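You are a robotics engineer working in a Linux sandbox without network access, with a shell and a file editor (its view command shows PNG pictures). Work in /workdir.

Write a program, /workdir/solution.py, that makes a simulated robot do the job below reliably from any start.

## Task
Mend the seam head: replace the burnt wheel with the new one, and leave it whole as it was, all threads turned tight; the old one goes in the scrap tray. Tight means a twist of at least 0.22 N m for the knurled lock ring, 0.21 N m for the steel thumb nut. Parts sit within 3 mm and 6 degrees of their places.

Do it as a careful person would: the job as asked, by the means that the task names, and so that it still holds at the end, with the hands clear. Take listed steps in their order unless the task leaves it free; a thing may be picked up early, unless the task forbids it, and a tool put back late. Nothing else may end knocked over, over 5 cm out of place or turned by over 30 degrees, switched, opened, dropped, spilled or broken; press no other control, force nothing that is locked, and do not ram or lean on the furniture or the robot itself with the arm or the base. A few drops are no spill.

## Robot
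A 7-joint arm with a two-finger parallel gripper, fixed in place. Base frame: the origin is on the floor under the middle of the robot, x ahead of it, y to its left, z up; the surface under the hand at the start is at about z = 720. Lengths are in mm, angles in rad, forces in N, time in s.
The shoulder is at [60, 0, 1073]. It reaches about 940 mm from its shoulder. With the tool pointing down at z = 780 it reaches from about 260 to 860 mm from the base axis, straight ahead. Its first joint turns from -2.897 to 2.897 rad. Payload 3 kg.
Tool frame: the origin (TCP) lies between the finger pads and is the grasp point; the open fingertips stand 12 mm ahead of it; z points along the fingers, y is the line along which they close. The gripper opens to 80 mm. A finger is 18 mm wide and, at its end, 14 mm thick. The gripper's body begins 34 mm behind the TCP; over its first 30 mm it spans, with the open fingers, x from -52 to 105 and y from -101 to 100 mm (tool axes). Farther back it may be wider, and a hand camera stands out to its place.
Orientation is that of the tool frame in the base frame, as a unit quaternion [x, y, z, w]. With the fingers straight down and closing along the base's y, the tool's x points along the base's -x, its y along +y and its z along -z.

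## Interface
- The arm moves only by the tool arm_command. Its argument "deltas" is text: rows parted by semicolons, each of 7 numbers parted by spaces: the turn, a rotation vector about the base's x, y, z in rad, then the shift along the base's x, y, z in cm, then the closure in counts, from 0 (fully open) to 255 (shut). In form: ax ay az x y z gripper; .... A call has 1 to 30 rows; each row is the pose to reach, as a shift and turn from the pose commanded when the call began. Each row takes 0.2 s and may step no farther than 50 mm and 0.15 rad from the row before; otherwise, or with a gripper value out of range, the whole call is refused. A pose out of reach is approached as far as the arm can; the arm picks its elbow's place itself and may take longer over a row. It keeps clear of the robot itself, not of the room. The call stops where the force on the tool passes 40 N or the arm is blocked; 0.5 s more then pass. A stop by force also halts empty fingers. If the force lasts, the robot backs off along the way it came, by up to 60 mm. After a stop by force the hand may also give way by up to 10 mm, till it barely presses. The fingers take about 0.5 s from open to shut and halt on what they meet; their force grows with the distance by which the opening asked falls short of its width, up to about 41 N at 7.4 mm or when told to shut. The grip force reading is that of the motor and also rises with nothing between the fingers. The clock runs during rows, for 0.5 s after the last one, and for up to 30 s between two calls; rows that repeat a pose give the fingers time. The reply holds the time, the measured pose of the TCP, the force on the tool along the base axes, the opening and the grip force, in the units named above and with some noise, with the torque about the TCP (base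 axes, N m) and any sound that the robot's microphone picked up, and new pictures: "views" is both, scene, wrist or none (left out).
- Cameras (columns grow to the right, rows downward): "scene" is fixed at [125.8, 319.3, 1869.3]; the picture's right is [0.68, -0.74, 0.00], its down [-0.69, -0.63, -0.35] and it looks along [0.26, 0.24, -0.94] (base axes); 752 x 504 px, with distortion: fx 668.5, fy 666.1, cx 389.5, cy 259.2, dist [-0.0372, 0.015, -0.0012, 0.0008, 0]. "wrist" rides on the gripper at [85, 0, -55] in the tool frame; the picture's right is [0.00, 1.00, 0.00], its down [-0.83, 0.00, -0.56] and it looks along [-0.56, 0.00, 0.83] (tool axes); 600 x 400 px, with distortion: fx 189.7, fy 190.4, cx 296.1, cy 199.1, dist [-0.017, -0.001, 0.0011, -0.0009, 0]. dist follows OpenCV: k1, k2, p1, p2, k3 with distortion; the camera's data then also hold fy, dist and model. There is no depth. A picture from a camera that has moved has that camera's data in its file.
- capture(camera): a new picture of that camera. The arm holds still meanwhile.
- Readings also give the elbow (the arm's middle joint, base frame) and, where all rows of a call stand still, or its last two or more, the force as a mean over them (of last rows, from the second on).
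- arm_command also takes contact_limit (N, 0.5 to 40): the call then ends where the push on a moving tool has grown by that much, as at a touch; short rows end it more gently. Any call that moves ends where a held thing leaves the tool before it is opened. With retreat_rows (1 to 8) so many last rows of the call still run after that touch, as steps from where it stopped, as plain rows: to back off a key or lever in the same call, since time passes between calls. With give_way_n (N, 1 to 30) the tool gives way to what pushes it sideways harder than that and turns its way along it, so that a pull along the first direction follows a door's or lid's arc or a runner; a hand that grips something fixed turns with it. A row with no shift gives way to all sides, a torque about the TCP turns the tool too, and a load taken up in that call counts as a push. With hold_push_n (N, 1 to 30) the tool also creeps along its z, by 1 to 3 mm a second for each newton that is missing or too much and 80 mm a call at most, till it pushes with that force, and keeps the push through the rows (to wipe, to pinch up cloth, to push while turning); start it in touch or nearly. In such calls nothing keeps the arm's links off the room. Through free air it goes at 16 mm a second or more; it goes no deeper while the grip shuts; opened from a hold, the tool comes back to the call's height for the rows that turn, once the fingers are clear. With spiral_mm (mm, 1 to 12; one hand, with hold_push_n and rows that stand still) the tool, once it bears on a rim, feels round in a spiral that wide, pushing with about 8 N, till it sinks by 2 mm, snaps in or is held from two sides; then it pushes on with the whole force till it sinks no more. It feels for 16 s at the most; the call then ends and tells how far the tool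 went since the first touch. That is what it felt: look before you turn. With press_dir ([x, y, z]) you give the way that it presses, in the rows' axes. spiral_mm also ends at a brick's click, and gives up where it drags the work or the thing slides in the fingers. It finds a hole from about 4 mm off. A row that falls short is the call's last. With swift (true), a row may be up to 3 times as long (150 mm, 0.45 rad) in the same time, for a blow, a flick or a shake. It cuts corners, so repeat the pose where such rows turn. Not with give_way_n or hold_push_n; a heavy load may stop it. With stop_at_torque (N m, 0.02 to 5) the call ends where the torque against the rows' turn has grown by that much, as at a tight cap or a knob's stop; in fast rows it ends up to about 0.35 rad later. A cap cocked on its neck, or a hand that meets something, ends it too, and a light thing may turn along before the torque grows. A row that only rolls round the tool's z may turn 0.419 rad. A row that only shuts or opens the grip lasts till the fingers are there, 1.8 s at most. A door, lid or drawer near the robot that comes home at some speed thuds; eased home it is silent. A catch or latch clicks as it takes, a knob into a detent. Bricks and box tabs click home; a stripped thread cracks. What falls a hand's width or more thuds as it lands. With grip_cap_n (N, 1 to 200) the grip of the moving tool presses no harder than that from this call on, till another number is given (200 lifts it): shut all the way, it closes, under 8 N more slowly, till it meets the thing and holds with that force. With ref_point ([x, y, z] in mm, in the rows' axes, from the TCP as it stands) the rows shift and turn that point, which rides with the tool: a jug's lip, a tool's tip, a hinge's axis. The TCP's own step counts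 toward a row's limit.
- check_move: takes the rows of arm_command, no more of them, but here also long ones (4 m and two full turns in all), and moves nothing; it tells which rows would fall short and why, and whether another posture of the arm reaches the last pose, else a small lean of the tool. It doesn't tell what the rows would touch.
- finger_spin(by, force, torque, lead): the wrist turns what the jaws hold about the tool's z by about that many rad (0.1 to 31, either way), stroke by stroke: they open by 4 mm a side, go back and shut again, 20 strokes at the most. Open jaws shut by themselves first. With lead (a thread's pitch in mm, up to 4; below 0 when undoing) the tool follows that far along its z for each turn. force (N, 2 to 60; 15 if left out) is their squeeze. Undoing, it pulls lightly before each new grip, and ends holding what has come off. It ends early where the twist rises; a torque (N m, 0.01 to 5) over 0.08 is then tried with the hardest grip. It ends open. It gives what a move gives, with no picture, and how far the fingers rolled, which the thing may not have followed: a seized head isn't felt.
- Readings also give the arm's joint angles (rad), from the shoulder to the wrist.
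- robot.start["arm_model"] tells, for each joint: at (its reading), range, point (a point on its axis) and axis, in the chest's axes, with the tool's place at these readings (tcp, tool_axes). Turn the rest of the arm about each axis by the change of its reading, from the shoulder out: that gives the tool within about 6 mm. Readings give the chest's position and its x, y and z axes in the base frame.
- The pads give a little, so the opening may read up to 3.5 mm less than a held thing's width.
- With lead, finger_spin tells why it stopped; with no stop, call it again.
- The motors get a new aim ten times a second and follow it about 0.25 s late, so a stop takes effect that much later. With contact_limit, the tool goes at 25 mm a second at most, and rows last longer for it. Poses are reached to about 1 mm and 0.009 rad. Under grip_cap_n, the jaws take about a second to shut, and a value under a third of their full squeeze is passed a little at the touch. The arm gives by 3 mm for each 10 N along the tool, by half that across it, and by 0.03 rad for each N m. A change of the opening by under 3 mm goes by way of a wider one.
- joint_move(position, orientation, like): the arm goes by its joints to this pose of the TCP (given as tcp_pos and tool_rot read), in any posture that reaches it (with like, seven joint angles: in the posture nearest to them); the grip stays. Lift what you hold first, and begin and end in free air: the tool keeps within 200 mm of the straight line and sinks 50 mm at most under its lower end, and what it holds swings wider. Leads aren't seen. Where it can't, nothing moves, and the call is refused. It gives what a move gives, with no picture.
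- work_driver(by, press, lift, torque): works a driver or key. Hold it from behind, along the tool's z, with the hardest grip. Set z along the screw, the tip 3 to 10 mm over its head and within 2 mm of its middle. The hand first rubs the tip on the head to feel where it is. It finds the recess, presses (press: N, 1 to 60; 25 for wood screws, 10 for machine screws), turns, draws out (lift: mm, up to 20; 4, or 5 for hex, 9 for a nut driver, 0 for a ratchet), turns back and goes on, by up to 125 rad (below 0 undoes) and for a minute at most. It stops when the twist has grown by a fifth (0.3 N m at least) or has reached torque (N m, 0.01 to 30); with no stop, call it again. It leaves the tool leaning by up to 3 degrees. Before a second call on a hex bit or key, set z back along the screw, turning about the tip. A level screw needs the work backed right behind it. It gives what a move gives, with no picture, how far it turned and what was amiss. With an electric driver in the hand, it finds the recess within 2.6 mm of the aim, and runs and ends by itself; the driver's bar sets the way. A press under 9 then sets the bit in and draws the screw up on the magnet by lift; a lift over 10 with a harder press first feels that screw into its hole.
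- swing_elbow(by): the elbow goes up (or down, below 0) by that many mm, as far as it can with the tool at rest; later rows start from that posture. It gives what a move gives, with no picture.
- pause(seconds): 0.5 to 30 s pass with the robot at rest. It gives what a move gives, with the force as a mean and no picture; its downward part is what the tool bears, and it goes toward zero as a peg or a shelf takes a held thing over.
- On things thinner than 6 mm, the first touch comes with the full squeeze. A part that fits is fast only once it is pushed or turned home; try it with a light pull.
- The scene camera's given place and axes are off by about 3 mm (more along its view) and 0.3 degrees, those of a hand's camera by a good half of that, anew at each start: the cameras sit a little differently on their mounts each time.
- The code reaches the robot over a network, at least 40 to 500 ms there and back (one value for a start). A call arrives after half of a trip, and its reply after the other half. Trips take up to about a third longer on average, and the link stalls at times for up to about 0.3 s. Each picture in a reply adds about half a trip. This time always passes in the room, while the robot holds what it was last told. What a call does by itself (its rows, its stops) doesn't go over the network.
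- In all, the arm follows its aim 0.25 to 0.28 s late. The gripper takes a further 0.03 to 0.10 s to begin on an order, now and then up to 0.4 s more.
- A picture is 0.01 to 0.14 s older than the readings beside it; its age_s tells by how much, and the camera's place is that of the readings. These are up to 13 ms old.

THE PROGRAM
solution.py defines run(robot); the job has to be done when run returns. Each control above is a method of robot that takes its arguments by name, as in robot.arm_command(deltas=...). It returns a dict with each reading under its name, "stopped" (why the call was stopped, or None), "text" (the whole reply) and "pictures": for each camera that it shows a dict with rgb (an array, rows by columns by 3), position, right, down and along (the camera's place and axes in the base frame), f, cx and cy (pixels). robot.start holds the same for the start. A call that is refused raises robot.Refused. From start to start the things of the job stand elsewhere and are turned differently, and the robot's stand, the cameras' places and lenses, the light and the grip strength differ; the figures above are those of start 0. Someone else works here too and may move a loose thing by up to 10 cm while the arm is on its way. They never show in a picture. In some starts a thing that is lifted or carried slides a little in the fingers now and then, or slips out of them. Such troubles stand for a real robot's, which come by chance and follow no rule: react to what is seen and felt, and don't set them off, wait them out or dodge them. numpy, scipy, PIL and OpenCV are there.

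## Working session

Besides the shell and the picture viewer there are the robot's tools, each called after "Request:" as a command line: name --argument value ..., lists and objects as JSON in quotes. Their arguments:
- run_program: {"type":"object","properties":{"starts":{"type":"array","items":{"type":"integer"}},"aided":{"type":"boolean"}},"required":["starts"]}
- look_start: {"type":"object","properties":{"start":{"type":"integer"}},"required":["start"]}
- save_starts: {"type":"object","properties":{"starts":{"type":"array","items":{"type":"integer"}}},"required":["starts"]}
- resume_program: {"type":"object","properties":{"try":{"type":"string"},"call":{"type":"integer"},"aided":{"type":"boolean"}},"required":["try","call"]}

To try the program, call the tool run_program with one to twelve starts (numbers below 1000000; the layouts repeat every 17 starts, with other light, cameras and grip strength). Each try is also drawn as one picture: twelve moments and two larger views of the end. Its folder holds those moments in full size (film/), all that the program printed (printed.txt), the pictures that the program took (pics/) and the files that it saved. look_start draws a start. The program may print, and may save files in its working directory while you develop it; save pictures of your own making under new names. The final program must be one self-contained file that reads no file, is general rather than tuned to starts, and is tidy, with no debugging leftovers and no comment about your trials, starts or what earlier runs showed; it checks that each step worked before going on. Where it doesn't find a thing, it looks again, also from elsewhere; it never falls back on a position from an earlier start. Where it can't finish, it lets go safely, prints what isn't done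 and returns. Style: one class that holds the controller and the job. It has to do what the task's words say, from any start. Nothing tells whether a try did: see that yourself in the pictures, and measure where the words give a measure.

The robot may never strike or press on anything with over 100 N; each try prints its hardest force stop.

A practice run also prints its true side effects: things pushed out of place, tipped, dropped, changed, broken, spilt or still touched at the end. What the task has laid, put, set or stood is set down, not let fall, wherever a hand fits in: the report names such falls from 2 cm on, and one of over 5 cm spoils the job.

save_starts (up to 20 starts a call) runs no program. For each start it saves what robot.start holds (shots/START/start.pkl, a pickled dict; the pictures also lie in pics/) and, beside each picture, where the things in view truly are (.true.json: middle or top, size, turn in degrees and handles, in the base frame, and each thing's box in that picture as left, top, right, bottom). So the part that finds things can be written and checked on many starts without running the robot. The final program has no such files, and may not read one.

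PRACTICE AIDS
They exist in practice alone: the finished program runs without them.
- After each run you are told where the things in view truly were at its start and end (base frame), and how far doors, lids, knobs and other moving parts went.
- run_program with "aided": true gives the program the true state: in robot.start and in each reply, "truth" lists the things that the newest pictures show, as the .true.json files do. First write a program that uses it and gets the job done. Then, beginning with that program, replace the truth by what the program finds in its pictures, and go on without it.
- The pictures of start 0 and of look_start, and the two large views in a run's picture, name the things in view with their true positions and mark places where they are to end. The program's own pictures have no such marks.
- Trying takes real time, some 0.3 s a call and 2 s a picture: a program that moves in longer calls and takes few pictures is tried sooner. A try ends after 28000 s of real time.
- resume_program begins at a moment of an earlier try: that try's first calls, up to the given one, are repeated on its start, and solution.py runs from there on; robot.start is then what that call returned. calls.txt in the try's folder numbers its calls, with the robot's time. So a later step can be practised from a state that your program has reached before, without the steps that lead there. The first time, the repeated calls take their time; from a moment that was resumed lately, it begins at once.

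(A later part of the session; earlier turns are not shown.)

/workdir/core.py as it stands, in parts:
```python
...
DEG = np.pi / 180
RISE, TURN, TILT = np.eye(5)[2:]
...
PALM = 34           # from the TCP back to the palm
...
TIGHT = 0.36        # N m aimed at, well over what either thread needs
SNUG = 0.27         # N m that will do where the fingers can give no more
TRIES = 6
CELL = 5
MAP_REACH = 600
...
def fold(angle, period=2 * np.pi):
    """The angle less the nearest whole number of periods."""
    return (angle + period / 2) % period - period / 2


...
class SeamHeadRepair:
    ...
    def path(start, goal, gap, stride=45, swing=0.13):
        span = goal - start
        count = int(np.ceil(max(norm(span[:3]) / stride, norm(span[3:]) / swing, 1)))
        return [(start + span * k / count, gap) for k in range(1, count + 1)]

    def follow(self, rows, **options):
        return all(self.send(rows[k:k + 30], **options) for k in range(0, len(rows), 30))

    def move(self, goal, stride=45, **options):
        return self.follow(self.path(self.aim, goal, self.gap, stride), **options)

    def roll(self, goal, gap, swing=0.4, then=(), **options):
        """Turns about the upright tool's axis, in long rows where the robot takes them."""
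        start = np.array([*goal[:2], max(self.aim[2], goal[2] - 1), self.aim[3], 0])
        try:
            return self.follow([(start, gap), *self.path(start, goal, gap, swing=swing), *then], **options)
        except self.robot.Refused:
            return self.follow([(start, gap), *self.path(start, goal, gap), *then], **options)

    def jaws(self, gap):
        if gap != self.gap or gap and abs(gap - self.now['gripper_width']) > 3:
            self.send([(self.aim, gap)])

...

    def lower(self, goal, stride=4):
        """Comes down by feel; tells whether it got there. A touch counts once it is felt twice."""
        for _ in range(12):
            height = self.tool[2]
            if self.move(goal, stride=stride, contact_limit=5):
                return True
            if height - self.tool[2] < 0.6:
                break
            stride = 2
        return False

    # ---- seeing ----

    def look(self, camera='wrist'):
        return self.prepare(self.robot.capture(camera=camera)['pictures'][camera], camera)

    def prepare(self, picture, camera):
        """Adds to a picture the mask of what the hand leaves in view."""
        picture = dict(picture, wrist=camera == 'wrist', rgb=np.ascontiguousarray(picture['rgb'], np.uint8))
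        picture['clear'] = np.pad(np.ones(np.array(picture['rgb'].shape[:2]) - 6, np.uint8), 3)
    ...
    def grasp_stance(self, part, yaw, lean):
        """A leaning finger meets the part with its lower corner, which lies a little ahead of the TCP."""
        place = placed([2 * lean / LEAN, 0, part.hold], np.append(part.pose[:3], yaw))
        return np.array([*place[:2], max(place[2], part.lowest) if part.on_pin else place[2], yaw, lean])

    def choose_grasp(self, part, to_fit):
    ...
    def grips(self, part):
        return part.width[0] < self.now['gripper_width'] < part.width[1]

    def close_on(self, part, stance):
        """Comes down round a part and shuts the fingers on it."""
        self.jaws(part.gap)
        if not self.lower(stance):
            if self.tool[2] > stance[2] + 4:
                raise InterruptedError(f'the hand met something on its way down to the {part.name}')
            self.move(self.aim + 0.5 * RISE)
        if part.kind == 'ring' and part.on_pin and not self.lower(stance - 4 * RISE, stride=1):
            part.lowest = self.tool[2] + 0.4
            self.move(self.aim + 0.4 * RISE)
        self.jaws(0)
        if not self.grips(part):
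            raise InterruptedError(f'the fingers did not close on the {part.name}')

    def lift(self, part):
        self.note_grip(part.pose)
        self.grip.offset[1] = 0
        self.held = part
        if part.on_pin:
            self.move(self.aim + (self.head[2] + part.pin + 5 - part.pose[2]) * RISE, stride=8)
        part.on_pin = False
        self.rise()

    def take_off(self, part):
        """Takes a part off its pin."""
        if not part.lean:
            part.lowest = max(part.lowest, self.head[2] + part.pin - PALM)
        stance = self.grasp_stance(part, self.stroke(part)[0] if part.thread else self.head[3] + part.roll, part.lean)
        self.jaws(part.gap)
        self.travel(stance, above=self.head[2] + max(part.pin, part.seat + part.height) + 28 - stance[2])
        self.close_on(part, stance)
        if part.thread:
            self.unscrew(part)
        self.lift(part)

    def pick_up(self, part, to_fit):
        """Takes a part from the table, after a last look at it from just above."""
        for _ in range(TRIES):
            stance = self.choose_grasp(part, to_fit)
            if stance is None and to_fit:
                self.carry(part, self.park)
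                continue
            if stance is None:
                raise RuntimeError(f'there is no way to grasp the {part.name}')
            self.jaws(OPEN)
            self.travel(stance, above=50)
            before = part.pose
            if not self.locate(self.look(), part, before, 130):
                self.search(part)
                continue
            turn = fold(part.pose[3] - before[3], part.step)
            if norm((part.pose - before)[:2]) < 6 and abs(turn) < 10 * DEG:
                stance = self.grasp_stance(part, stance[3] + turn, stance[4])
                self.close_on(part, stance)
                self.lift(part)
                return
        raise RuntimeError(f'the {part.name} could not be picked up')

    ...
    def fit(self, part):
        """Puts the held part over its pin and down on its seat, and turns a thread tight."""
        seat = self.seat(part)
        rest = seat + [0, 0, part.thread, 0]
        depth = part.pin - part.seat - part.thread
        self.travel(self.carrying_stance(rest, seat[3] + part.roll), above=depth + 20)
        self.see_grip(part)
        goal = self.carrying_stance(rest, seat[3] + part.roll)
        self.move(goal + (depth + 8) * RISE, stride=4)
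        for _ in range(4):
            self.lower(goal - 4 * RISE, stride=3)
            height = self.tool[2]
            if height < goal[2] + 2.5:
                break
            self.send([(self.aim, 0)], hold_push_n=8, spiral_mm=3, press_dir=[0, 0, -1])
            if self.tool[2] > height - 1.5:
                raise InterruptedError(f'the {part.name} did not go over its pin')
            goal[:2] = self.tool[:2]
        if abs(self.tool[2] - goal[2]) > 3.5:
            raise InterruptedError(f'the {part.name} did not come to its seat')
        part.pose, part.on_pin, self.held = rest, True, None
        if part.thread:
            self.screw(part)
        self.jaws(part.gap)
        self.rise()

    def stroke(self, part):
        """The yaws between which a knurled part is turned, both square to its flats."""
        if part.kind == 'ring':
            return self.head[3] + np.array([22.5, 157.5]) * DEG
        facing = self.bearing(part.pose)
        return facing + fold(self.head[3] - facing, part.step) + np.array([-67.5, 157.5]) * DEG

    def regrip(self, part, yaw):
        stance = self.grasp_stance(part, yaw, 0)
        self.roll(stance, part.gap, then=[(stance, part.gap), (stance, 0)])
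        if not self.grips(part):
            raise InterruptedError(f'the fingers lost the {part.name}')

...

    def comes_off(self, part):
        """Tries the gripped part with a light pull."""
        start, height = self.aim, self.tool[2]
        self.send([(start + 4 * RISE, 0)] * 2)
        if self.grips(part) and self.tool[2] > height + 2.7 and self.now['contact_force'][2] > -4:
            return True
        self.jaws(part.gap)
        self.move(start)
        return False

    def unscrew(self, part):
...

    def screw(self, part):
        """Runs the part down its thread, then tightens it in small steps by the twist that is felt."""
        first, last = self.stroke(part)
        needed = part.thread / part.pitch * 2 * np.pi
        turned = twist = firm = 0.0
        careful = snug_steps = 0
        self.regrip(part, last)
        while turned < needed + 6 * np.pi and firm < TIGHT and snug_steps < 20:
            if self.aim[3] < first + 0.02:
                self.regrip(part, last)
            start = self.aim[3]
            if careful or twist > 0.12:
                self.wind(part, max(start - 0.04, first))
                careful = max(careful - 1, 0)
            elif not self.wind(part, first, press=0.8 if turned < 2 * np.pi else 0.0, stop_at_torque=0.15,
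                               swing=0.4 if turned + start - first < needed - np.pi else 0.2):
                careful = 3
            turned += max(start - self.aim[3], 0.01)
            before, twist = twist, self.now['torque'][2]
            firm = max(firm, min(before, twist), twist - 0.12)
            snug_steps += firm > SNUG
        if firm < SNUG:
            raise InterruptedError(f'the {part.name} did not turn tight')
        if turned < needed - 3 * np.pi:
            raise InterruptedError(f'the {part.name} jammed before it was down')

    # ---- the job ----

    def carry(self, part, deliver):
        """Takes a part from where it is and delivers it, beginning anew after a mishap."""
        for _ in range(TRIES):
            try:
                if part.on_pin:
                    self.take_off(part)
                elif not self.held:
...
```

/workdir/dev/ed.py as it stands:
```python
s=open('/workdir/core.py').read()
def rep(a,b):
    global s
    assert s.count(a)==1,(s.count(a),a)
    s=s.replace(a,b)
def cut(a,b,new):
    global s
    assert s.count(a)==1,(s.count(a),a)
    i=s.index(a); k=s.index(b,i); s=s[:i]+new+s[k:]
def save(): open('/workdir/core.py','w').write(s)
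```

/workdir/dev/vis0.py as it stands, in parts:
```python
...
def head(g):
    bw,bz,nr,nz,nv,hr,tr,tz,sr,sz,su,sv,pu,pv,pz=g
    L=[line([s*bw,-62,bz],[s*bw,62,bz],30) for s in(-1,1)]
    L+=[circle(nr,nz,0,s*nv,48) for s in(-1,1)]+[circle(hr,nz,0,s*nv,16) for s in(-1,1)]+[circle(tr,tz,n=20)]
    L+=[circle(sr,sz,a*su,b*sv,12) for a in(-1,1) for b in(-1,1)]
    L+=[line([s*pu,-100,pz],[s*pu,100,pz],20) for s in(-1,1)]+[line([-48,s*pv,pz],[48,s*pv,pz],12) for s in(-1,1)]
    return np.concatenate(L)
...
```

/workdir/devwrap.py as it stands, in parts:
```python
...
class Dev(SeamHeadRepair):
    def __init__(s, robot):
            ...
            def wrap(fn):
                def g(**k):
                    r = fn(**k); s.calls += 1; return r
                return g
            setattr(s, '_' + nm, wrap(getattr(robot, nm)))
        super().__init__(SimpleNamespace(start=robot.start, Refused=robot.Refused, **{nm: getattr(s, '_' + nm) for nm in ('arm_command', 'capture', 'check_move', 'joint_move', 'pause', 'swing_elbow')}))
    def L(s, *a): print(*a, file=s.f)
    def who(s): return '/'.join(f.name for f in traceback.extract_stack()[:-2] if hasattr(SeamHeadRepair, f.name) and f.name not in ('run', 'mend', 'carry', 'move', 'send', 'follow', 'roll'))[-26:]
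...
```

View /tmp/m.png

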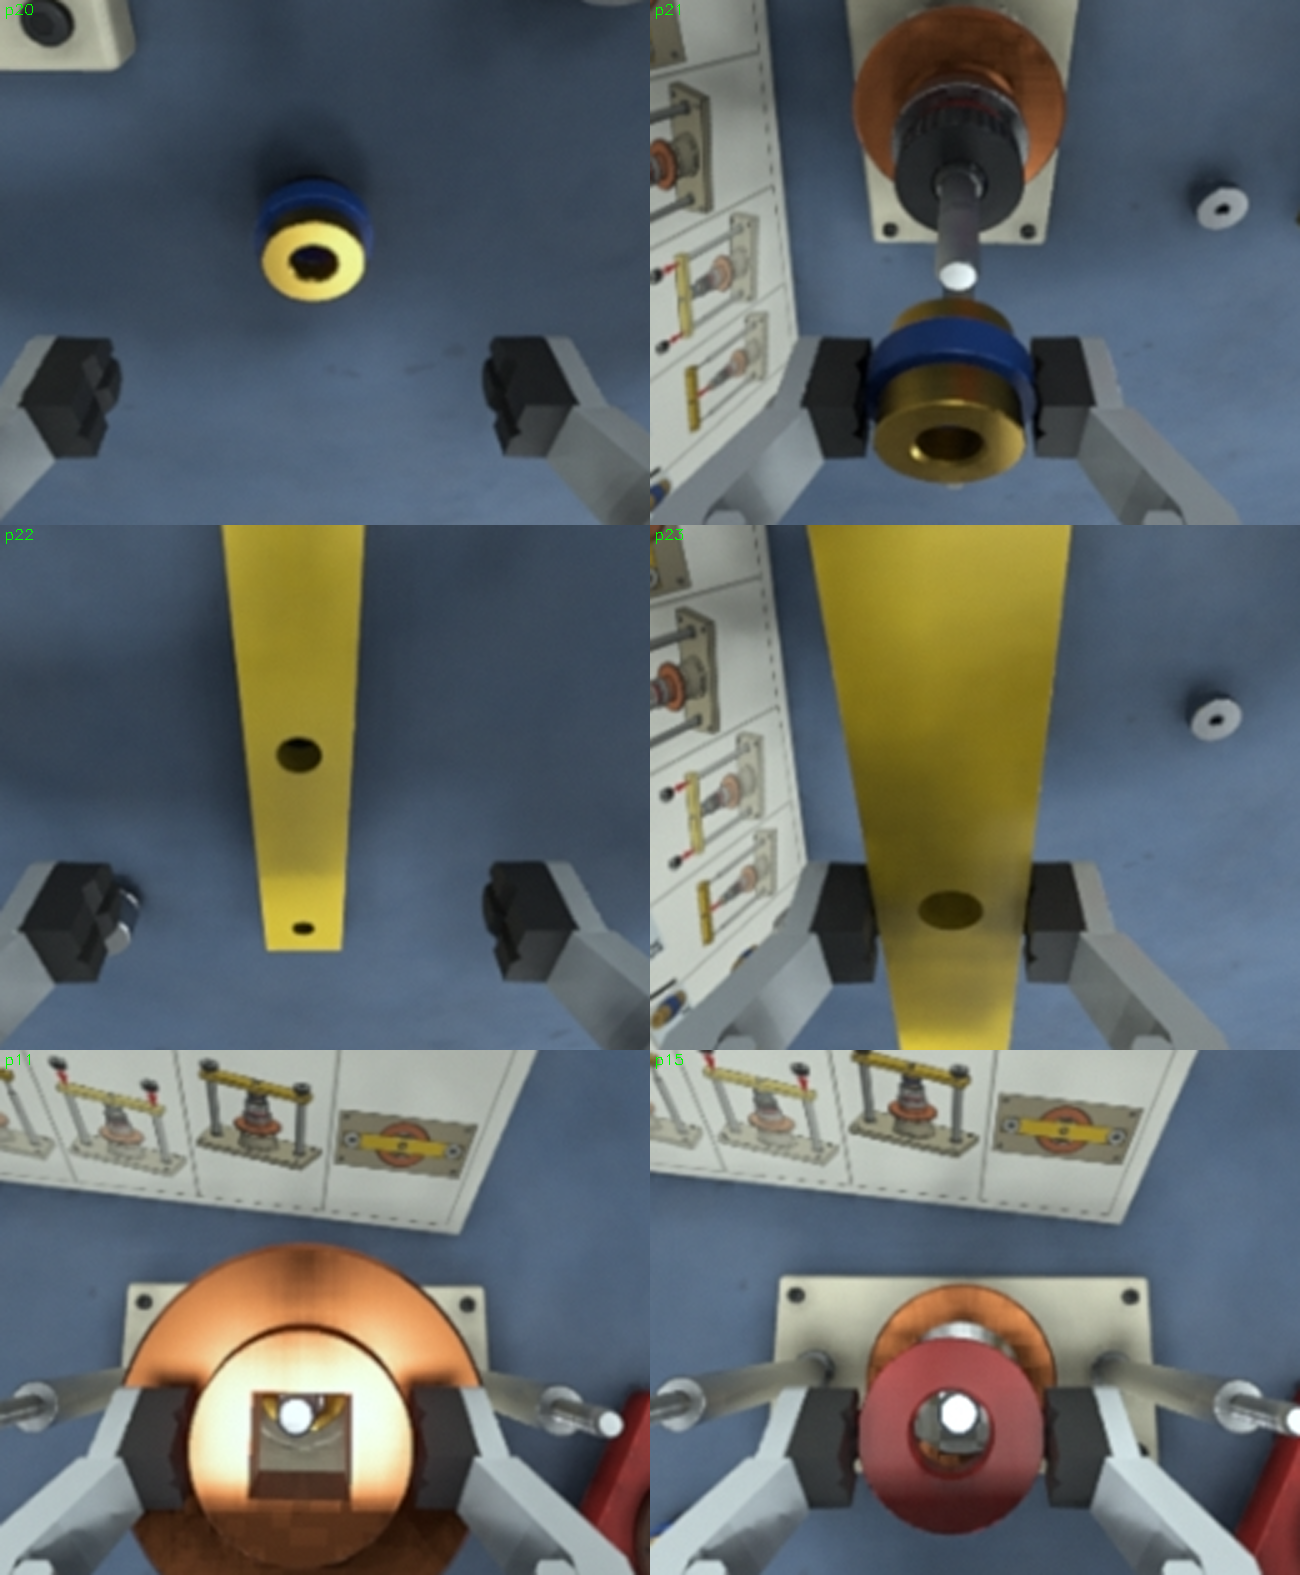

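```bash
cd /workdir && cp core.py dev/core_019.py && cat > /tmp/e.py <<'EOF'
exec(open('dev/ed.py').read())
cut('''    def roll(self, goal, gap''','''    def jaws(self''','''    def roll(self, goal, gap, then=()):
        """Opens to a gap and turns about the upright tool's axis."""
        start = np.array([*goal[:3], self.aim[3], 0])
        return self.follow([(self.aim, gap), (start, gap), *self.path(start, goal, gap, swing=ROLL), *then])

''')
rep('''TRIES = 6
''','''ROLL = 0.38         # the longest row that turns about the tool's axis alone
TRIES = 6
''')
cut('''    def lower(self''','''    # ---- seeing''','''    def lower(self, goal, stride=4, guided=False):
        """Comes down by feel; tells whether it got there. A touch counts once it is felt twice.

        Guided, the hand goes along with what pushes it aside.
        """
        limit = 5
        for _ in range(20):
            height = self.tool[2]
            if self.move(goal, stride=stride, contact_limit=limit):
                return True
            if height - self.tool[2] < 0.6 and limit > 5:
                break
            stride, limit = 2, 8
            if guided:
                goal = np.append(self.tool[:2] + 0.1 * np.array(self.now['contact_force'][:2]), goal[2:])
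        return False

''')
rep('''        return np.array([*place[:2], max(place[2], part.lowest) if part.on_pin else place[2], yaw, lean])
''','''        if part.on_pin:
            place[2] = max(place[2], part.lowest + 1 + min(0.6 * (part.pose - self.seat(part))[2], 2.2))
        return np.array([*place, yaw, lean])
''')
cut('''    def close_on(self''','''    def lift(self''','''    def close_on(self, part, stance):
        """Comes down round a part and shuts the fingers on it; tells whether they hold it."""
        self.jaws(part.gap)
        if not self.lower(stance):
            if self.tool[2] > stance[2] + 4:
                raise InterruptedError(f'the hand met something on its way down to the {part.name}')
            self.move(self.aim + 0.8 * RISE)
        self.jaws(0)
        return self.grips(part)

    def feel_spindle(self, ring, stance):
        """Finds the height at which the palm meets the spindle; the fingers then barely reach the ring."""
        expected = self.head[2] + ring.pin - PALM
        stance = stance + (expected - stance[2]) * RISE
        if not self.lower(stance + 4 * RISE) or self.lower(stance - 4 * RISE, stride=1):
            raise InterruptedError('the tip of the spindle was not where it should be')
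        ring.lowest = self.tool[2]
        self.move(self.aim + 3 * RISE)

''')
cut('''        if not part.lean:
            part.lowest''','''        stance = self.grasp_stance(part, self.stroke''','')
rep('''        self.close_on(part, stance)
        if part.thread:
            self.unscrew(part)
        self.lift(part)
''','''        if part.kind == 'ring':
            self.feel_spindle(part, stance)
        if part.thread:
            self.pinch(part, stance[3])
            self.unscrew(part)
        elif not self.close_on(part, stance):
            raise InterruptedError(f'the fingers did not close on the {part.name}')
        self.lift(part)
''')
rep('''                stance = self.grasp_stance(part, stance[3] + turn, stance[4])
                self.close_on(part, stance)
                self.lift(part)
''','''                if not self.close_on(part, self.grasp_stance(part, stance[3] + turn, stance[4])):
                    raise InterruptedError(f'the fingers did not close on the {part.name}')
                self.lift(part)
''')
rep('''            self.lower(goal - 4 * RISE, stride=3)
''','''            self.lower(goal - 4 * RISE, stride=3, guided=True)
''')
rep('''hold_push_n=8, spiral_mm=3''','''hold_push_n=4 if part is self.bridge else 8, spiral_mm=3''')
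cut('''    def regrip(self''','''    def comes_off''','''    def pinch(self, part, yaw):
        stance = self.grasp_stance(part, yaw, 0)
        if not any(self.close_on(part, stance - deeper * RISE) for deeper in (0, 0.3, 0.6, 1, 2)):
            raise InterruptedError(f'the fingers did not close on the {part.name}')

    def regrip(self, part, toward):
        """Lets go, turns back by whole flats and takes the part again."""
        yaw = toward + fold(self.tool[3] - toward, part.step)
        if abs(yaw - self.tool[3]) > abs(toward - self.tool[3]) + 5 * DEG:
            yaw += np.sign(self.tool[3] - toward) * part.step
        stance = self.grasp_stance(part, yaw, 0)
        if stance[2] < part.lowest + 3:
            self.roll(stance + 2.5 * RISE, part.gap)
        elif self.roll(stance, part.gap, then=[(stance, part.gap), (stance, 0)]) and self.grips(part):
            return
        self.pinch(part, yaw)

    def wind(self, part, yaw, press=0.0, swing=ROLL, **options):
        """Turns the gripped part about its own axis to a yaw of the tool, following its thread."""
        start, seat = self.tool, self.seat(part)[2]
        centre, before = complex(*part.pose[:2]), complex(*start[:2])

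        def lead(turn):
            return np.clip(part.pose[2] + part.pitch * turn / (2 * np.pi), seat, seat + part.thread) - part.pose[2]

        rows = []
        for to in np.linspace(self.aim[3], yaw, int(abs(yaw - self.aim[3]) / swing) + 2):
            place = centre + (before - centre) * np.exp(1j * (to - start[3]))
            rows.append((np.array([place.real, place.imag, start[2] + lead(to - start[3]) - press, to, 0]), 0))
        whole = self.follow(rows, **options)
        turn = self.tool[3] - start[3]
        if abs(turn) > 2:
            felt = (complex(*self.tool[:2]) - before * np.exp(1j * turn)) / (1 - np.exp(1j * turn))
            centre += (felt - centre) / 2
        part.pose = np.array([centre.real, centre.imag, part.pose[2] + lead(turn), part.pose[3] + turn])
        return whole

''')
cut('''    def screw(self''','''    # ---- the job''','''    def screw(self, part):
        """Runs the part down its thread, then tightens it in small steps by the twist that is felt.

        A twist doesn't count while the palm rubs on the spindle.
        """
        first, last = self.stroke(part)
        needed = part.thread / part.pitch * 2 * np.pi
        turned = twist = firm = 0.0
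        careful = snug_steps = 0
        self.regrip(part, last)
        while turned < needed + 6 * np.pi and firm < TIGHT and snug_steps < 20:
            start = self.aim[3]
            if careful or twist > 0.12:
                self.wind(part, start - 0.04)
                careful = max(careful - 1, 0)
            elif not self.wind(part, first, press=0.8 if turned < 2 * np.pi else 0.0, stop_at_torque=0.15,
                               swing=ROLL if turned + start - first < needed - np.pi else ROLL / 2):
                careful = 3
            turned += max(start - self.aim[3], 0.01)
            before, twist = twist, self.now['torque'][2]
            rubs = self.tool[2] < part.lowest + 0.25
            if not rubs:
                firm = max(firm, min(before, twist), twist - 0.12)
            snug_steps += firm > SNUG
            if firm < TIGHT and (self.aim[3] < first + 0.02 or rubs and twist > 0.12 or not self.grips(part)):
                self.regrip(part, last)
                careful = max(careful, 3 * (twist > 0.12))
        if firm < SNUG:
            raise InterruptedError(f'the {part.name} did not turn tight')
        if turned < needed - 3 * np.pi:
            raise InterruptedError(f'the {part.name} jammed before it was down')

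''')
save()
EOF
python /tmp/e.py && grep -n "self.roll(" core.py
```

```text
515:            self.roll(stance, OPEN, then=[(stance, OPEN)] * 2)
788:            self.roll(stance + 2.5 * RISE, part.gap)
789:        elif self.roll(stance, part.gap, then=[(stance, part.gap), (stance, 0)]) and self.grips(part):
```

```bash
cd /workdir && cat > /tmp/e.py <<'EOF'
exec(open('dev/ed.py').read())
rep("part.pose[2] + lead(turn), part.pose[3] + turn])","part.pose[2] + lead(turn), part.pose[3]])")
save()
d=open('devwrap.py').read()
d=d.replace('''                    r = fn(**k); s.calls += 1; return r
''','''                    r = fn(**k); s.calls += 1; s.watch(r); return r
''')
d=d.replace('''    def L(s, *a)''','''    last = {}
    def watch(s, r):
        T = r.get('truth') if isinstance(r, dict) else None
        if not T: return
        seen = {}
        for x in T: seen.setdefault(x['name'], []).append(x)
        for nm, xs in seen.items():
            for x in xs:
                c = np.array(x.get('centre', x.get('top'))); tcp = np.array(r.get('tcp_pos', s.now['tcp_pos']))
                if getattr(s, 'held', None) and s.held.name.split()[-2:] == nm.split()[-2:] and norm(c - tcp) < 40:
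                    o = Rotation.from_quat(r.get('tool_rot', s.now['tool_rot'])).inv().apply(c - tcp); b = s.last.get('held')
                    if b is None or b[0] != nm or norm(o - b[1]) > 1.6:
                        s.last['held'] = (nm, o); s.L('   HELD' if b is None or b[0] != nm else '   SLIDE', s.calls, nm, o, 'tilt', x.get('tilt'), 'yaw', x['yaw'])
                    s.last.setdefault(nm, []).append(c)
                elif all(norm(c - b) > 4 for b in s.last.get(nm, [])):
                    if nm in s.last and norm(c - tcp) > 40: s.L('   MOVED', s.calls, nm, c, 'tilt', x.get('tilt'), 'yaw', x['yaw'], 'from', s.last[nm][-1], 'tcp', tcp)
                    s.last.setdefault(nm, []).append(c)
    def L(s, *a)''')
open('devwrap.py','w').write(d)
EOF
python /tmp/e.py && cat core.py devwrap.py > solution.py && python -c "import solution"
```

```text
(no output)
```

Request:
run_program --starts '[0,1,3,4,5,6,8,9]' --aided true

```text
start 0: the program ran to its end; ended at 616 s after 295 calls; force stops 0; side effects: wheel burnt is still touched; picture: runs/020_start0/film.png
truly, at the start (base frame, mm): new wheel middle [468.0, 423.0, 731.0], turned 7.0 degrees; clamp flange middle [566.0, 566.0, 808.0], turned -45.0 degrees; fibre washer middle [566.0, 566.0, 818.0], turned -45.0 degrees; water swivel middle [566.0, 566.0, 854.0], turned -45.0 degrees; bearing bridge middle [566.0, 566.0, 873.0], turned -45.0 degrees; knurled lock ring middle [566.0, 566.0, 831.0], turned -45.0 degrees; steel thumb nut middle [506.0, 626.0, 888.0], turned -45.0 degrees; steel thumb nut middle [626.0, 506.0, 888.0], turned -45.0 degrees; burnt wheel middle [566.0, 566.0, 791.0], turned -45.0 degrees; scrap tray top [752.0, 429.0, 724.0], turned -84.0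 degrees
truly, at the end (base frame, mm): new wheel middle [468.0, 423.0, 731.0], turned 7.0 degrees; clamp flange middle [354.0, 296.0, 726.0], turned -135.0 degrees; fibre washer middle [466.0, 240.0, 724.0], turned -135.0 degrees; water swivel middle [565.0, 368.0, 732.0], turned -45.0 degrees; bearing bridge middle [297.0, 495.0, 726.0], turned -45.0 degrees; knurled lock ring middle [325.0, 664.0, 727.0], turned 68.0 degrees; steel thumb nut middle [382.0, 607.0, 729.0], turned -157.0 degrees; steel thumb nut middle [396.0, 508.0, 729.0], turned -22.0 degrees; burnt wheel middle [742.0, 425.0, 926.0], turned -133.0 degrees; scrap tray top [752.0, 429.0, 724.0], turned -84.0 degrees; scrap tray middle [752.0, 429.0, 732.0], turned -84.0 degrees
Trying again: the tip of the spindle was not where it should be.
Trying again: the arm was stopped on its way.
Trying again: the arm was stopped on its way.
Trying again: the arm was stopped on its way.
Trying again: the arm was stopped on its way.
Trying again: the arm was stopped on its way.
Trying again: the arm was stopped on its way.
Not done: the burnt wheel could not be put in its place.

start 1: the program ran to its end; ended at 801 s after 442 calls; force stops 1, the hardest at 40 N; side effects: none; picture: runs/020_start1/film.png
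truly, at the start (base frame, mm): new wheel middle [305.0, 610.0, 731.0], turned -130.0 degrees; clamp flange middle [460.0, 601.0, 808.0], turned -45.0 degrees; fibre washer middle [460.0, 601.0, 818.0], turned -45.0 degrees; water swivel middle [460.0, 601.0, 854.0], turned -45.0 degrees; bearing bridge middle [460.0, 601.0, 873.0], turned -45.0 degrees; knurled lock ring middle [460.0, 601.0, 831.0], turned -45.0 degrees; steel thumb nut middle [400.0, 661.0, 888.0], turned -45.0 degrees; steel thumb nut middle [520.0, 541.0, 888.0], turned -45.0 degrees; burnt wheel middle [460.0, 601.0, 791.0], turned -45.0 degrees; scrap tray top [583.0, 409.0, 724.0], turned -67.0 degrees
truly, at the end (base frame, mm): new wheel middle [460.0, 601.0, 791.0], turned -136.0 degrees; clamp flange middle [460.0, 601.0, 808.0], turned -60.0 degrees; fibre washer middle [460.0, 601.0, 818.0], turned -157.0 degrees; water swivel middle [234.0, 686.0, 732.0], turned -45.0 degrees; bearing bridge middle [247.0, 447.0, 726.0], turned -45.0 degrees; knurled lock ring middle [445.0, 360.0, 727.0], turned 22.0 degrees; steel thumb nut middle [332.0, 474.0, 729.0], turned -157.0 degrees; steel thumb nut middle [404.0, 430.0, 729.0], turned -23.0 degrees; burnt wheel middle [584.0, 410.0, 735.0], turned -142.0 degrees; scrap tray top [583.0, 409.0, 724.0], turned -67.0 degrees; scrap tray middle [583.0, 409.0, 732.0], turned -67.0 degrees; leaflet middle [557.0, 911.0, 853.0], turned -32.0 degrees
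Trying again: the tip of the spindle was not where it should be.
Trying again: the tip of the spindle was not where it should be.
Trying again: the tip of the spindle was not where it should be.
Trying again: the tip of the spindle was not where it should be.
Not done: there is no way to grasp the knurled lock ring.

start 3: the program ran to its end; ended at 1143 s after 537 calls; force stops 0; side effects: none; picture: runs/020_start3/film.png
truly, at the start (base frame, mm): new wheel middle [652.0, 518.0, 731.0], turned -113.0 degrees; clamp flange middle [650.0, 250.0, 808.0], turned -90.0 degrees; fibre washer middle [650.0, 250.0, 818.0], turned -90.0 degrees; water swivel middle [650.0, 250.0, 854.0], turned -90.0 degrees; bearing bridge middle [650.0, 250.0, 873.0], turned -90.0 degrees; knurled lock ring middle [650.0, 250.0, 831.0], turned -90.0 degrees; steel thumb nut middle [650.0, 335.0, 888.0], turned -90.0 degrees; steel thumb nut middle [650.0, 165.0, 888.0], turned -90.0 degrees; burnt wheel middle [650.0, 250.0, 791.0], turned -90.0 degrees; scrap tray top [769.0, 43.0, 724.0], turned -116.0 degrees
truly, at the end (base frame, mm): new wheel middle [650.0, 250.0, 791.0], turned -90.0 degrees; clamp flange middle [650.0, 250.0, 808.0], turned -90.0 degrees; fibre washer middle [650.0, 250.0, 818.0], turned -90.0 degrees; water swivel middle [650.0, 250.0, 854.0], turned -90.0 degrees; bearing bridge middle [650.0, 250.0, 873.0], turned -90.0 degrees; knurled lock ring middle [650.0, 250.0, 831.0], turned -130.0 degrees; steel thumb nut middle [650.0, 335.0, 888.0], turned -159.0 degrees; steel thumb nut middle [650.0, 165.0, 888.0], turned -112.0 degrees; burnt wheel middle [769.0, 43.0, 735.0], turned -176.0 degrees; scrap tray top [769.0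, 43.0, 724.0], turned -116.0 degrees; scrap tray middle [769.0, 43.0, 732.0], turned -116.0 degrees; leaflet middle [902.0, 438.0, 853.0], turned -104.0 degrees
Trying again: the tip of the spindle was not where it should be.
Trying again: the tip of the spindle was not where it should be.
The seam head is mended.

start 4: the program ran to its end; ended at 1177 s after 547 calls; force stops 0; side effects: none; picture: runs/020_start4/film.png
truly, at the start (base frame, mm): new wheel middle [588.0, 140.0, 731.0], turned -106.0 degrees; clamp flange middle [700.0, 0.0, 808.0], turned -90.0 degrees; fibre washer middle [700.0, 0.0, 818.0], turned -90.0 degrees; water swivel middle [700.0, 0.0, 854.0], turned -90.0 degrees; bearing bridge middle [700.0, 0.0, 873.0], turned -90.0 degrees; knurled lock ring middle [700.0, 0.0, 831.0], turned -90.0 degrees; steel thumb nut middle [700.0, 85.0, 888.0], turned -90.0 degrees; steel thumb nut middle [700.0, -85.0, 888.0], turned -90.0 degrees; burnt wheel middle [700.0, 0.0, 791.0], turned -90.0 degrees; scrap tray top [752.0, -306.0, 724.0], turned -94.0 degrees
truly, at the end (base frame, mm): new wheel middle [700.0, 0.0, 791.0], turned 0.0 degrees; clamp flange middle [700.0, 0.0, 808.0], turned -95.0 degrees; fibre washer middle [700.0, 0.0, 818.0], turned -90.0 degrees; water swivel middle [700.0, 0.0, 854.0], turned -90.0 degrees; bearing bridge middle [700.0, -1.0, 873.0], turned -90.0 degrees; knurled lock ring middle [700.0, 0.0, 831.0], turned -131.0 degrees; steel thumb nut middle [700.0, 85.0, 888.0], turned -113.0 degrees; steel thumb nut middle [700.0, -85.0, 888.0], turned 107.0 degrees; burnt wheel middle [753.0, -307.0, 735.0], turned -174.0 degrees; scrap tray top [752.0, -306.0, 724.0], turned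 -94.0 degrees; scrap tray middle [752.0, -306.0, 732.0], turned -94.0 degrees; leaflet middle [933.0, 215.0, 853.0], turned -108.0 degrees
Trying again: the bearing bridge slipped out.
The seam head is mended.

start 5: the program ran to its end; ended at 662 s after 320 calls; force stops 0; side effects: none; picture: runs/020_start5/film.png
truly, at the start (base frame, mm): new wheel middle [586.0, 288.0, 731.0], turned 4.0 degrees; clamp flange middle [700.0, 200.0, 808.0], turned -90.0 degrees; fibre washer middle [700.0, 200.0, 818.0], turned -90.0 degrees; water swivel middle [700.0, 200.0, 854.0], turned -90.0 degrees; bearing bridge middle [700.0, 200.0, 873.0], turned -90.0 degrees; knurled lock ring middle [700.0, 200.0, 831.0], turned -90.0 degrees; steel thumb nut middle [700.0, 285.0, 888.0], turned -90.0 degrees; steel thumb nut middle [700.0, 115.0, 888.0], turned -90.0 degrees; burnt wheel middle [700.0, 200.0, 791.0], turned -90.0 degrees; scrap tray top [809.0, -21.0, 724.0], turned -93.0 degrees
truly, at the end (base frame, mm): new wheel middle [586.0, 288.0, 731.0], turned 4.0 degrees; clamp flange middle [460.0, 1.0, 726.0], turned -179.0 degrees; fibre washer middle [501.0, 416.0, 724.0], turned -158.0 degrees; water swivel middle [600.0, 400.0, 732.0], turned -90.0 degrees; bearing bridge middle [600.0, -40.0, 726.0], turned -90.0 degrees; steel thumb nut middle [520.0, 200.0, 729.0], turned -112.0 degrees; steel thumb nut middle [540.0, 121.0, 729.0], turned -68.0 degrees; burnt wheel middle [809.0, -21.0, 735.0], turned 179.0 degrees; scrap tray top [809.0, -21.0, 724.0], turned -93.0 degrees; leaflet middle [896.0, 307.0, 853.0], turned -95.0 degrees; scrap tray middle [809.0, -21.0, 732.0], turned -93.0 degrees
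Not done: the new wheel could not be picked up.

start 6: the program ran to its end; ended at 588 s after 321 calls; force stops 0; side effects: none; picture: runs/020_start6/film.png
truly, at the start (base frame, mm): new wheel middle [713.0, 353.0, 731.0], turned 43.0 degrees; clamp flange middle [650.0, 150.0, 808.0], turned -90.0 degrees; fibre washer middle [650.0, 150.0, 818.0], turned -90.0 degrees; water swivel middle [650.0, 150.0, 854.0], turned -90.0 degrees; bearing bridge middle [650.0, 150.0, 873.0], turned -90.0 degrees; knurled lock ring middle [650.0, 150.0, 831.0], turned -90.0 degrees; steel thumb nut middle [650.0, 235.0, 888.0], turned -90.0 degrees; steel thumb nut middle [650.0, 65.0, 888.0], turned -90.0 degrees; burnt wheel middle [650.0, 150.0, 791.0], turned -90.0 degrees; scrap tray top [711.0, -38.0, 724.0], turned -87.0 degrees
truly, at the end (base frame, mm): new wheel middle [713.0, 353.0, 731.0], turned 43.0 degrees; clamp flange middle [391.0, 331.0, 726.0], turned -180.0 degrees; fibre washer middle [530.0, 390.0, 724.0], turned 180.0 degrees; water swivel middle [550.0, 311.0, 732.0], turned -90.0 degrees; bearing bridge middle [411.0, 150.0, 726.0], turned -90.0 degrees; steel thumb nut middle [490.0, 230.0, 729.0], turned -67.0 degrees; burnt wheel middle [712.0, -41.0, 735.0], turned 176.0 degrees; scrap tray top [711.0, -38.0, 724.0], turned -87.0 degrees; leaflet middle [927.0, 340.0, 853.0], turned -95.0 degrees; scrap tray middle [711.0, -38.0, 732.0], turned -87.0 degrees
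Trying again: the tip of the spindle was not where it should be.
Trying again: the burnt wheel slipped out.
Not done: the new wheel could not be picked up.

start 8: the program ran to its end; ended at 1176 s after 572 calls; force stops 0; side effects: none; picture: runs/020_start8/film.png
truly, at the start (base frame, mm): new wheel middle [724.0, 179.0, 731.0], turned 104.0 degrees; clamp flange middle [650.0, 0.0, 808.0], turned -90.0 degrees; fibre washer middle [650.0, 0.0, 818.0], turned -90.0 degrees; water swivel middle [650.0, 0.0, 854.0], turned -90.0 degrees; bearing bridge middle [650.0, 0.0, 873.0], turned -90.0 degrees; knurled lock ring middle [650.0, 0.0, 831.0], turned -90.0 degrees; steel thumb nut middle [650.0, 85.0, 888.0], turned -90.0 degrees; steel thumb nut middle [650.0, -85.0, 888.0], turned -90.0 degrees; burnt wheel middle [650.0, 0.0, 791.0], turned -90.0 degrees; scrap tray top [699.0, -302.0, 724.0], turned -55.0 degrees
truly, at the end (base frame, mm): new wheel middle [650.0, 0.0, 791.0], turned 180.0 degrees; clamp flange middle [650.0, 0.0, 808.0], turned -90.0 degrees; fibre washer middle [650.0, 0.0, 818.0], turned -90.0 degrees; water swivel middle [650.0, 0.0, 854.0], turned -90.0 degrees; bearing bridge middle [650.0, -1.0, 873.0], turned -90.0 degrees; knurled lock ring middle [650.0, 0.0, 831.0], turned -90.0 degrees; steel thumb nut middle [650.0, 85.0, 888.0], turned -115.0 degrees; steel thumb nut middle [650.0, -85.0, 888.0], turned -114.0 degrees; burnt wheel middle [702.0, -300.0, 735.0], turned -176.0 degrees; scrap tray top [699.0, -302.0, 724.0], turned -55.0 degrees; scrap tray middle [699.0, -302.0, 732.0], turned -55.0 degrees
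Trying again: the tip of the spindle was not where it should be.
Trying again: the tip of the spindle was not where it should be.
The seam head is mended.

start 9: the program ran to its end; ended at 1057 s after 624 calls; force stops 1, the hardest at 40 N; side effects: none; picture: runs/020_start9/film.png
truly, at the start (base frame, mm): new wheel middle [652.0, 299.0, 731.0], turned 140.0 degrees; clamp flange middle [700.0, 100.0, 808.0], turned -90.0 degrees; fibre washer middle [700.0, 100.0, 818.0], turned -90.0 degrees; water swivel middle [700.0, 100.0, 854.0], turned -90.0 degrees; bearing bridge middle [700.0, 100.0, 873.0], turned -90.0 degrees; knurled lock ring middle [700.0, 100.0, 831.0], turned -90.0 degrees; steel thumb nut middle [700.0, 185.0, 888.0], turned -90.0 degrees; steel thumb nut middle [700.0, 15.0, 888.0], turned -90.0 degrees; burnt wheel middle [700.0, 100.0, 791.0], turned -90.0 degrees; scrap tray top [556.0, -59.0, 724.0], turned -125.0 degrees
truly, at the end (base frame, mm): new wheel middle [700.0, 100.0, 791.0], turned -180.0 degrees; clamp flange middle [700.0, 100.0, 808.0], turned -89.0 degrees; fibre washer middle [700.0, 100.0, 818.0], turned -67.0 degrees; water swivel middle [700.0, 100.0, 854.0], turned -67.0 degrees; bearing bridge middle [699.0, 101.0, 873.0], turned -90.0 degrees; knurled lock ring middle [700.0, 100.0, 831.0], turned 5.0 degrees; steel thumb nut middle [407.0, 231.0, 729.0], turned -180.0 degrees; steel thumb nut middle [540.0, 181.0, 729.0], turned -68.0 degrees; burnt wheel middle [555.0, -58.0, 735.0], turned 174.0 degrees; scrap tray top [556.0, -59.0, 724.0], turned -125.0 degrees; leaflet middle [962.0, 348.0, 853.0], turned -72.0 degrees; scrap tray middle [556.0, -59.0, 732.0], turned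 -125.0 degrees
Trying again: the tip of the spindle was not where it should be.
Trying again: the new wheel slipped out.
Trying again: the water swivel slipped out.
Trying again: the water swivel slipped out.
Trying again: the left thumb nut slipped out.
Trying again: the fingers did not close on the left thumb nut.
Trying again: the fingers did not close on the left thumb nut.
Trying again: the fingers did not close on the left thumb nut.
Trying again: the fingers did not close on the left thumb nut.
Trying again: the fingers did not close on the left thumb nut.
Not done: the left thumb nut could not be put in its place.
```

```bash
cd /workdir; for s in 0 1 3 4 5 6 8 9; do echo "#### $s"; grep -E "MOVED|SLIDE|REFUSED|slipped" runs/020_start$s/log.txt | sed 's/  */ /g' | cut -c1-170 | head -40; done
```

```text
#### 0
 MOVED 1 steel thumb nut [626. 506. 888.] tilt 0 yaw -45.0 from [506. 626. 888.] tcp [ 154.6 489.1 1079.6]
 MOVED 2 scrap tray [752. 429. 732.] tilt 0 yaw -84.0 from [752. 429. 724.] tcp [ 527.4 519.2 1010.2]
 SLIDE 49 steel thumb nut [-0.59 0.33 12.4 ] tilt 0 yaw -22.0
 SLIDE 86 steel thumb nut [0.13 0.18 8. ] tilt 0 yaw -90.0
 SLIDE 214 knurled lock ring [-0.35 -0.4 16.5 ] tilt 0 yaw 68.0
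 SLIDE 266 burnt wheel [-11.18 0.2 14.56] tilt 1 yaw -136.0
 MOVED 279 fibre washer [466. 240. 724.] tilt 0 yaw -135.0 from [566. 566. 818.] tcp [594.9 226.8 795.5]
 MOVED 279 water swivel [565. 368. 732.] tilt 0 yaw -45.0 from [566. 566. 854.] tcp [594.9 226.8 795.5]
 SLIDE 283 burnt wheel [ 0.37 -0.15 13.7 ] tilt 0 yaw -136.0
#### 1
 MOVED 1 steel thumb nut [520. 541. 888.] tilt 0 yaw -45.0 from [400. 661. 888.] tcp [ 375.4 273. 1137. ]
 MOVED 2 scrap tray [583. 409. 732.] tilt 0 yaw -67.0 from [583. 409. 724.] tcp [ 431.5 570.3 1010.6]
 SLIDE 305 burnt wheel [-1.65 0.38 14.81] tilt 0 yaw -135.0
 MOVED 309 water swivel [234. 686. 732.] tilt 0 yaw -45.0 from [460. 601. 854.] tcp [584. 410. 939.3]
 MOVED 322 fibre washer [150. 630. 724.] tilt 0 yaw -134.0 from [460. 601. 818.] tcp [305.7 608.8 794.7]
 SLIDE 366 new wheel [-7.62 -0.12 12.96] tilt 3 yaw -134.0
#### 3
 MOVED 1 steel thumb nut [650. 165. 888.] tilt 0 yaw -90.0 from [650. 335. 888.] tcp [ 293.8 425.1 1124.9]
 MOVED 2 scrap tray [769. 43. 732.] tilt 0 yaw -116.0 from [769. 43. 724.] tcp [ 607.7 236.7 1009.4]
 SLIDE 83 steel thumb nut [-1.14 -0.47 7.19] tilt 0 yaw 0.0
 SLIDE 85 steel thumb nut [-0.12 0.3 8.9 ] tilt 0 yaw -112.0
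 SLIDE 264 burnt wheel [-0.28 -0.02 14. ] tilt 0 yaw 180.0
 MOVED 282 water swivel [549. 411. 732.] tilt 0 yaw -90.0 from [650. 250. 854.] tcp [650.4 520.1 796.4]
 MOVED 322 fibre washer [469. 450. 724.] tilt 0 yaw 180.0 from [650. 250. 818.] tcp [471.7 451.1 787.5]
 SLIDE 503 steel thumb nut [-0.7 0.07 8. ] tilt 0 yaw -67.0
#### 4
 MOVED 1 steel thumb nut [700. -85. 888.] tilt 0 yaw -90.0 from [700. 85. 888.] tcp [ 393. 118.5 1087.8]
 MOVED 2 scrap tray [ 752. -306. 732.] tilt 0 yaw -94.0 from [ 752. -306. 724.] tcp [ 636.7 -6.8 1009.5]
 SLIDE 91 steel thumb nut [-0.17 0.2 12. ] tilt 0 yaw -67.0
 SLIDE 108 bearing bridge [1.48 0.4 9.2 ] tilt 0 yaw -91.0
 SLIDE 256 burnt wheel [ 0.41 0.41 14.2 ] tilt 0 yaw -179.0
 SLIDE 281 new wheel [-7.33 -0.62 12.74] tilt 0 yaw 4.0
 SLIDE 302 clamp flange [-7.8 0.21 10.59] tilt 0 yaw -95.0
 MOVED 424 bearing bridge [458. 20. 726.] tilt 0 yaw -93.0 from [441. 20. 726.] tcp [442.3 20.1 870.9]
!!! Trying again: the bearing bridge slipped out.
 SLIDE 468 steel thumb nut [-0.29 -0.1 10.6 ] tilt 0 yaw -90.0
 SLIDE 508 steel thumb nut [ 0.56 -0.41 9.2 ] tilt 0 yaw 157.0
#### 5
 MOVED 1 steel thumb nut [700. 115. 888.] tilt 0 yaw -90.0 from [700. 285. 888.] tcp [ 435.6 -46.6 1121.5]
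 MOVED 2 scrap tray [809. -21. 732.] tilt 0 yaw -93.0 from [809. -21. 724.] tcp [ 656.1 189.4 1011.5]
 MOVED 269 fibre washer [501. 416. 724.] tilt 0 yaw -158.0 from [700. 200. 818.] tcp [399.2 101. 795.3]
 MOVED 269 water swivel [600. 400. 732.] tilt 0 yaw -90.0 from [700. 200. 854.] tcp [399.2 101. 795.3]
 SLIDE 273 burnt wheel [ 1.1 0.02 14.3 ] tilt 0 yaw 180.0
#### 6
 MOVED 1 steel thumb nut [650. 65. 888.] tilt 0 yaw -90.0 from [650. 235. 888.] tcp [ 420.4 -252.7 1087.7]
 MOVED 2 scrap tray [711. -38. 732.] tilt 0 yaw -87.0 from [711. -38. 724.] tcp [ 609.5 154.4 1010.5]
 SLIDE 86 steel thumb nut [-0.48 -0.45 11.4 ] tilt 0 yaw -68.0
 MOVED 257 burnt wheel [423. -66. 731.] tilt 0 yaw -177.0 from [410. -69. 731.] tcp [411.6 -66.3 941.1]
!!! Trying again: the burnt wheel slipped out.
 SLIDE 274 burnt wheel [ 2.41 -0.21 16.1 ] tilt 0 yaw -178.0
#### 8
 MOVED 1 steel thumb nut [650. -85. 888.] tilt 0 yaw -90.0 from [650. 85. 888.] tcp [ 283.2 -274.1 1165.9]
 MOVED 2 scrap tray [ 699. -302. 732.] tilt 0 yaw -55.0 from [ 699. -302. 724.] tcp [ 605.6 3.9 1010.5]
 SLIDE 278 burnt wheel [-0.1 -0.08 13.6 ] tilt 0 yaw 180.0
 MOVED 453 bearing bridge [408. 13. 726.] tilt 0 yaw -90.0 from [411. 1. 726.] tcp [410.5 -0.8 785.6]
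 MOVED 454 bearing bridge [400. 55. 726.] tilt 0 yaw -91.0 from [408. 13. 726.] tcp [410.5 -0.8 785.6]
 MOVED 455 bearing bridge [393. 85. 726.] tilt 0 yaw -91.0 from [400. 55. 726.] tcp [410.5 -0.8 785.6]
#### 9
 MOVED 1 steel thumb nut [700. 15. 888.] tilt 0 yaw -90.0 from [700. 185. 888.] tcp [ 406.8 -264.5 1156.6]
 MOVED 2 scrap tray [556. -59. 732.] tilt 0 yaw -125.0 from [556. -59. 724.] tcp [ 655.5 92.8 1009.7]
 SLIDE 82 steel thumb nut [ 0.5 0.36 11.2 ] tilt 0 yaw -1.0
 SLIDE 264 burnt wheel [ 1.11 -0.4 15.1 ] tilt 0 yaw 180.0
 MOVED 282 water swivel [540. 260. 732.] tilt 0 yaw -90.0 from [700. 100. 854.] tcp [650.9 300. 797.1]
!!! Trying again: the new wheel slipped out.
 MOVED 315 fibre washer [400. 301. 724.] tilt 0 yaw -179.0 from [700. 100. 818.] tcp [458.6 384.4 788.8]
 SLIDE 341 fibre washer [-4.73 0.4 14.03] tilt 5 yaw -67.0
!!! Trying again: the water swivel slipped out.
 MOVED 444 water swivel [538. 261. 775.] tilt 0 yaw -73.0 from [540. 260. 732.] tcp [537. 262.6 939.5]
 MOVED 445 water swivel [538. 261. 754.] tilt 0 yaw -73.0 from [538. 261. 775.] tcp [537. 262.6 939.5]
!!! Trying again: the water swivel slipped out.
 MOVED 503 steel thumb nut [443. 158. 732.] tilt 47 yaw -54.0 from [519. 102. 729.] tcp [518.7 103.6 897. ]
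!!! Trying again: the left thumb nut slipped out.
 MOVED 534 steel thumb nut [407. 231. 729.] tilt 0 yaw -180.0 from [706. 202. 898.] tcp [699.2 185.6 905.5]
```

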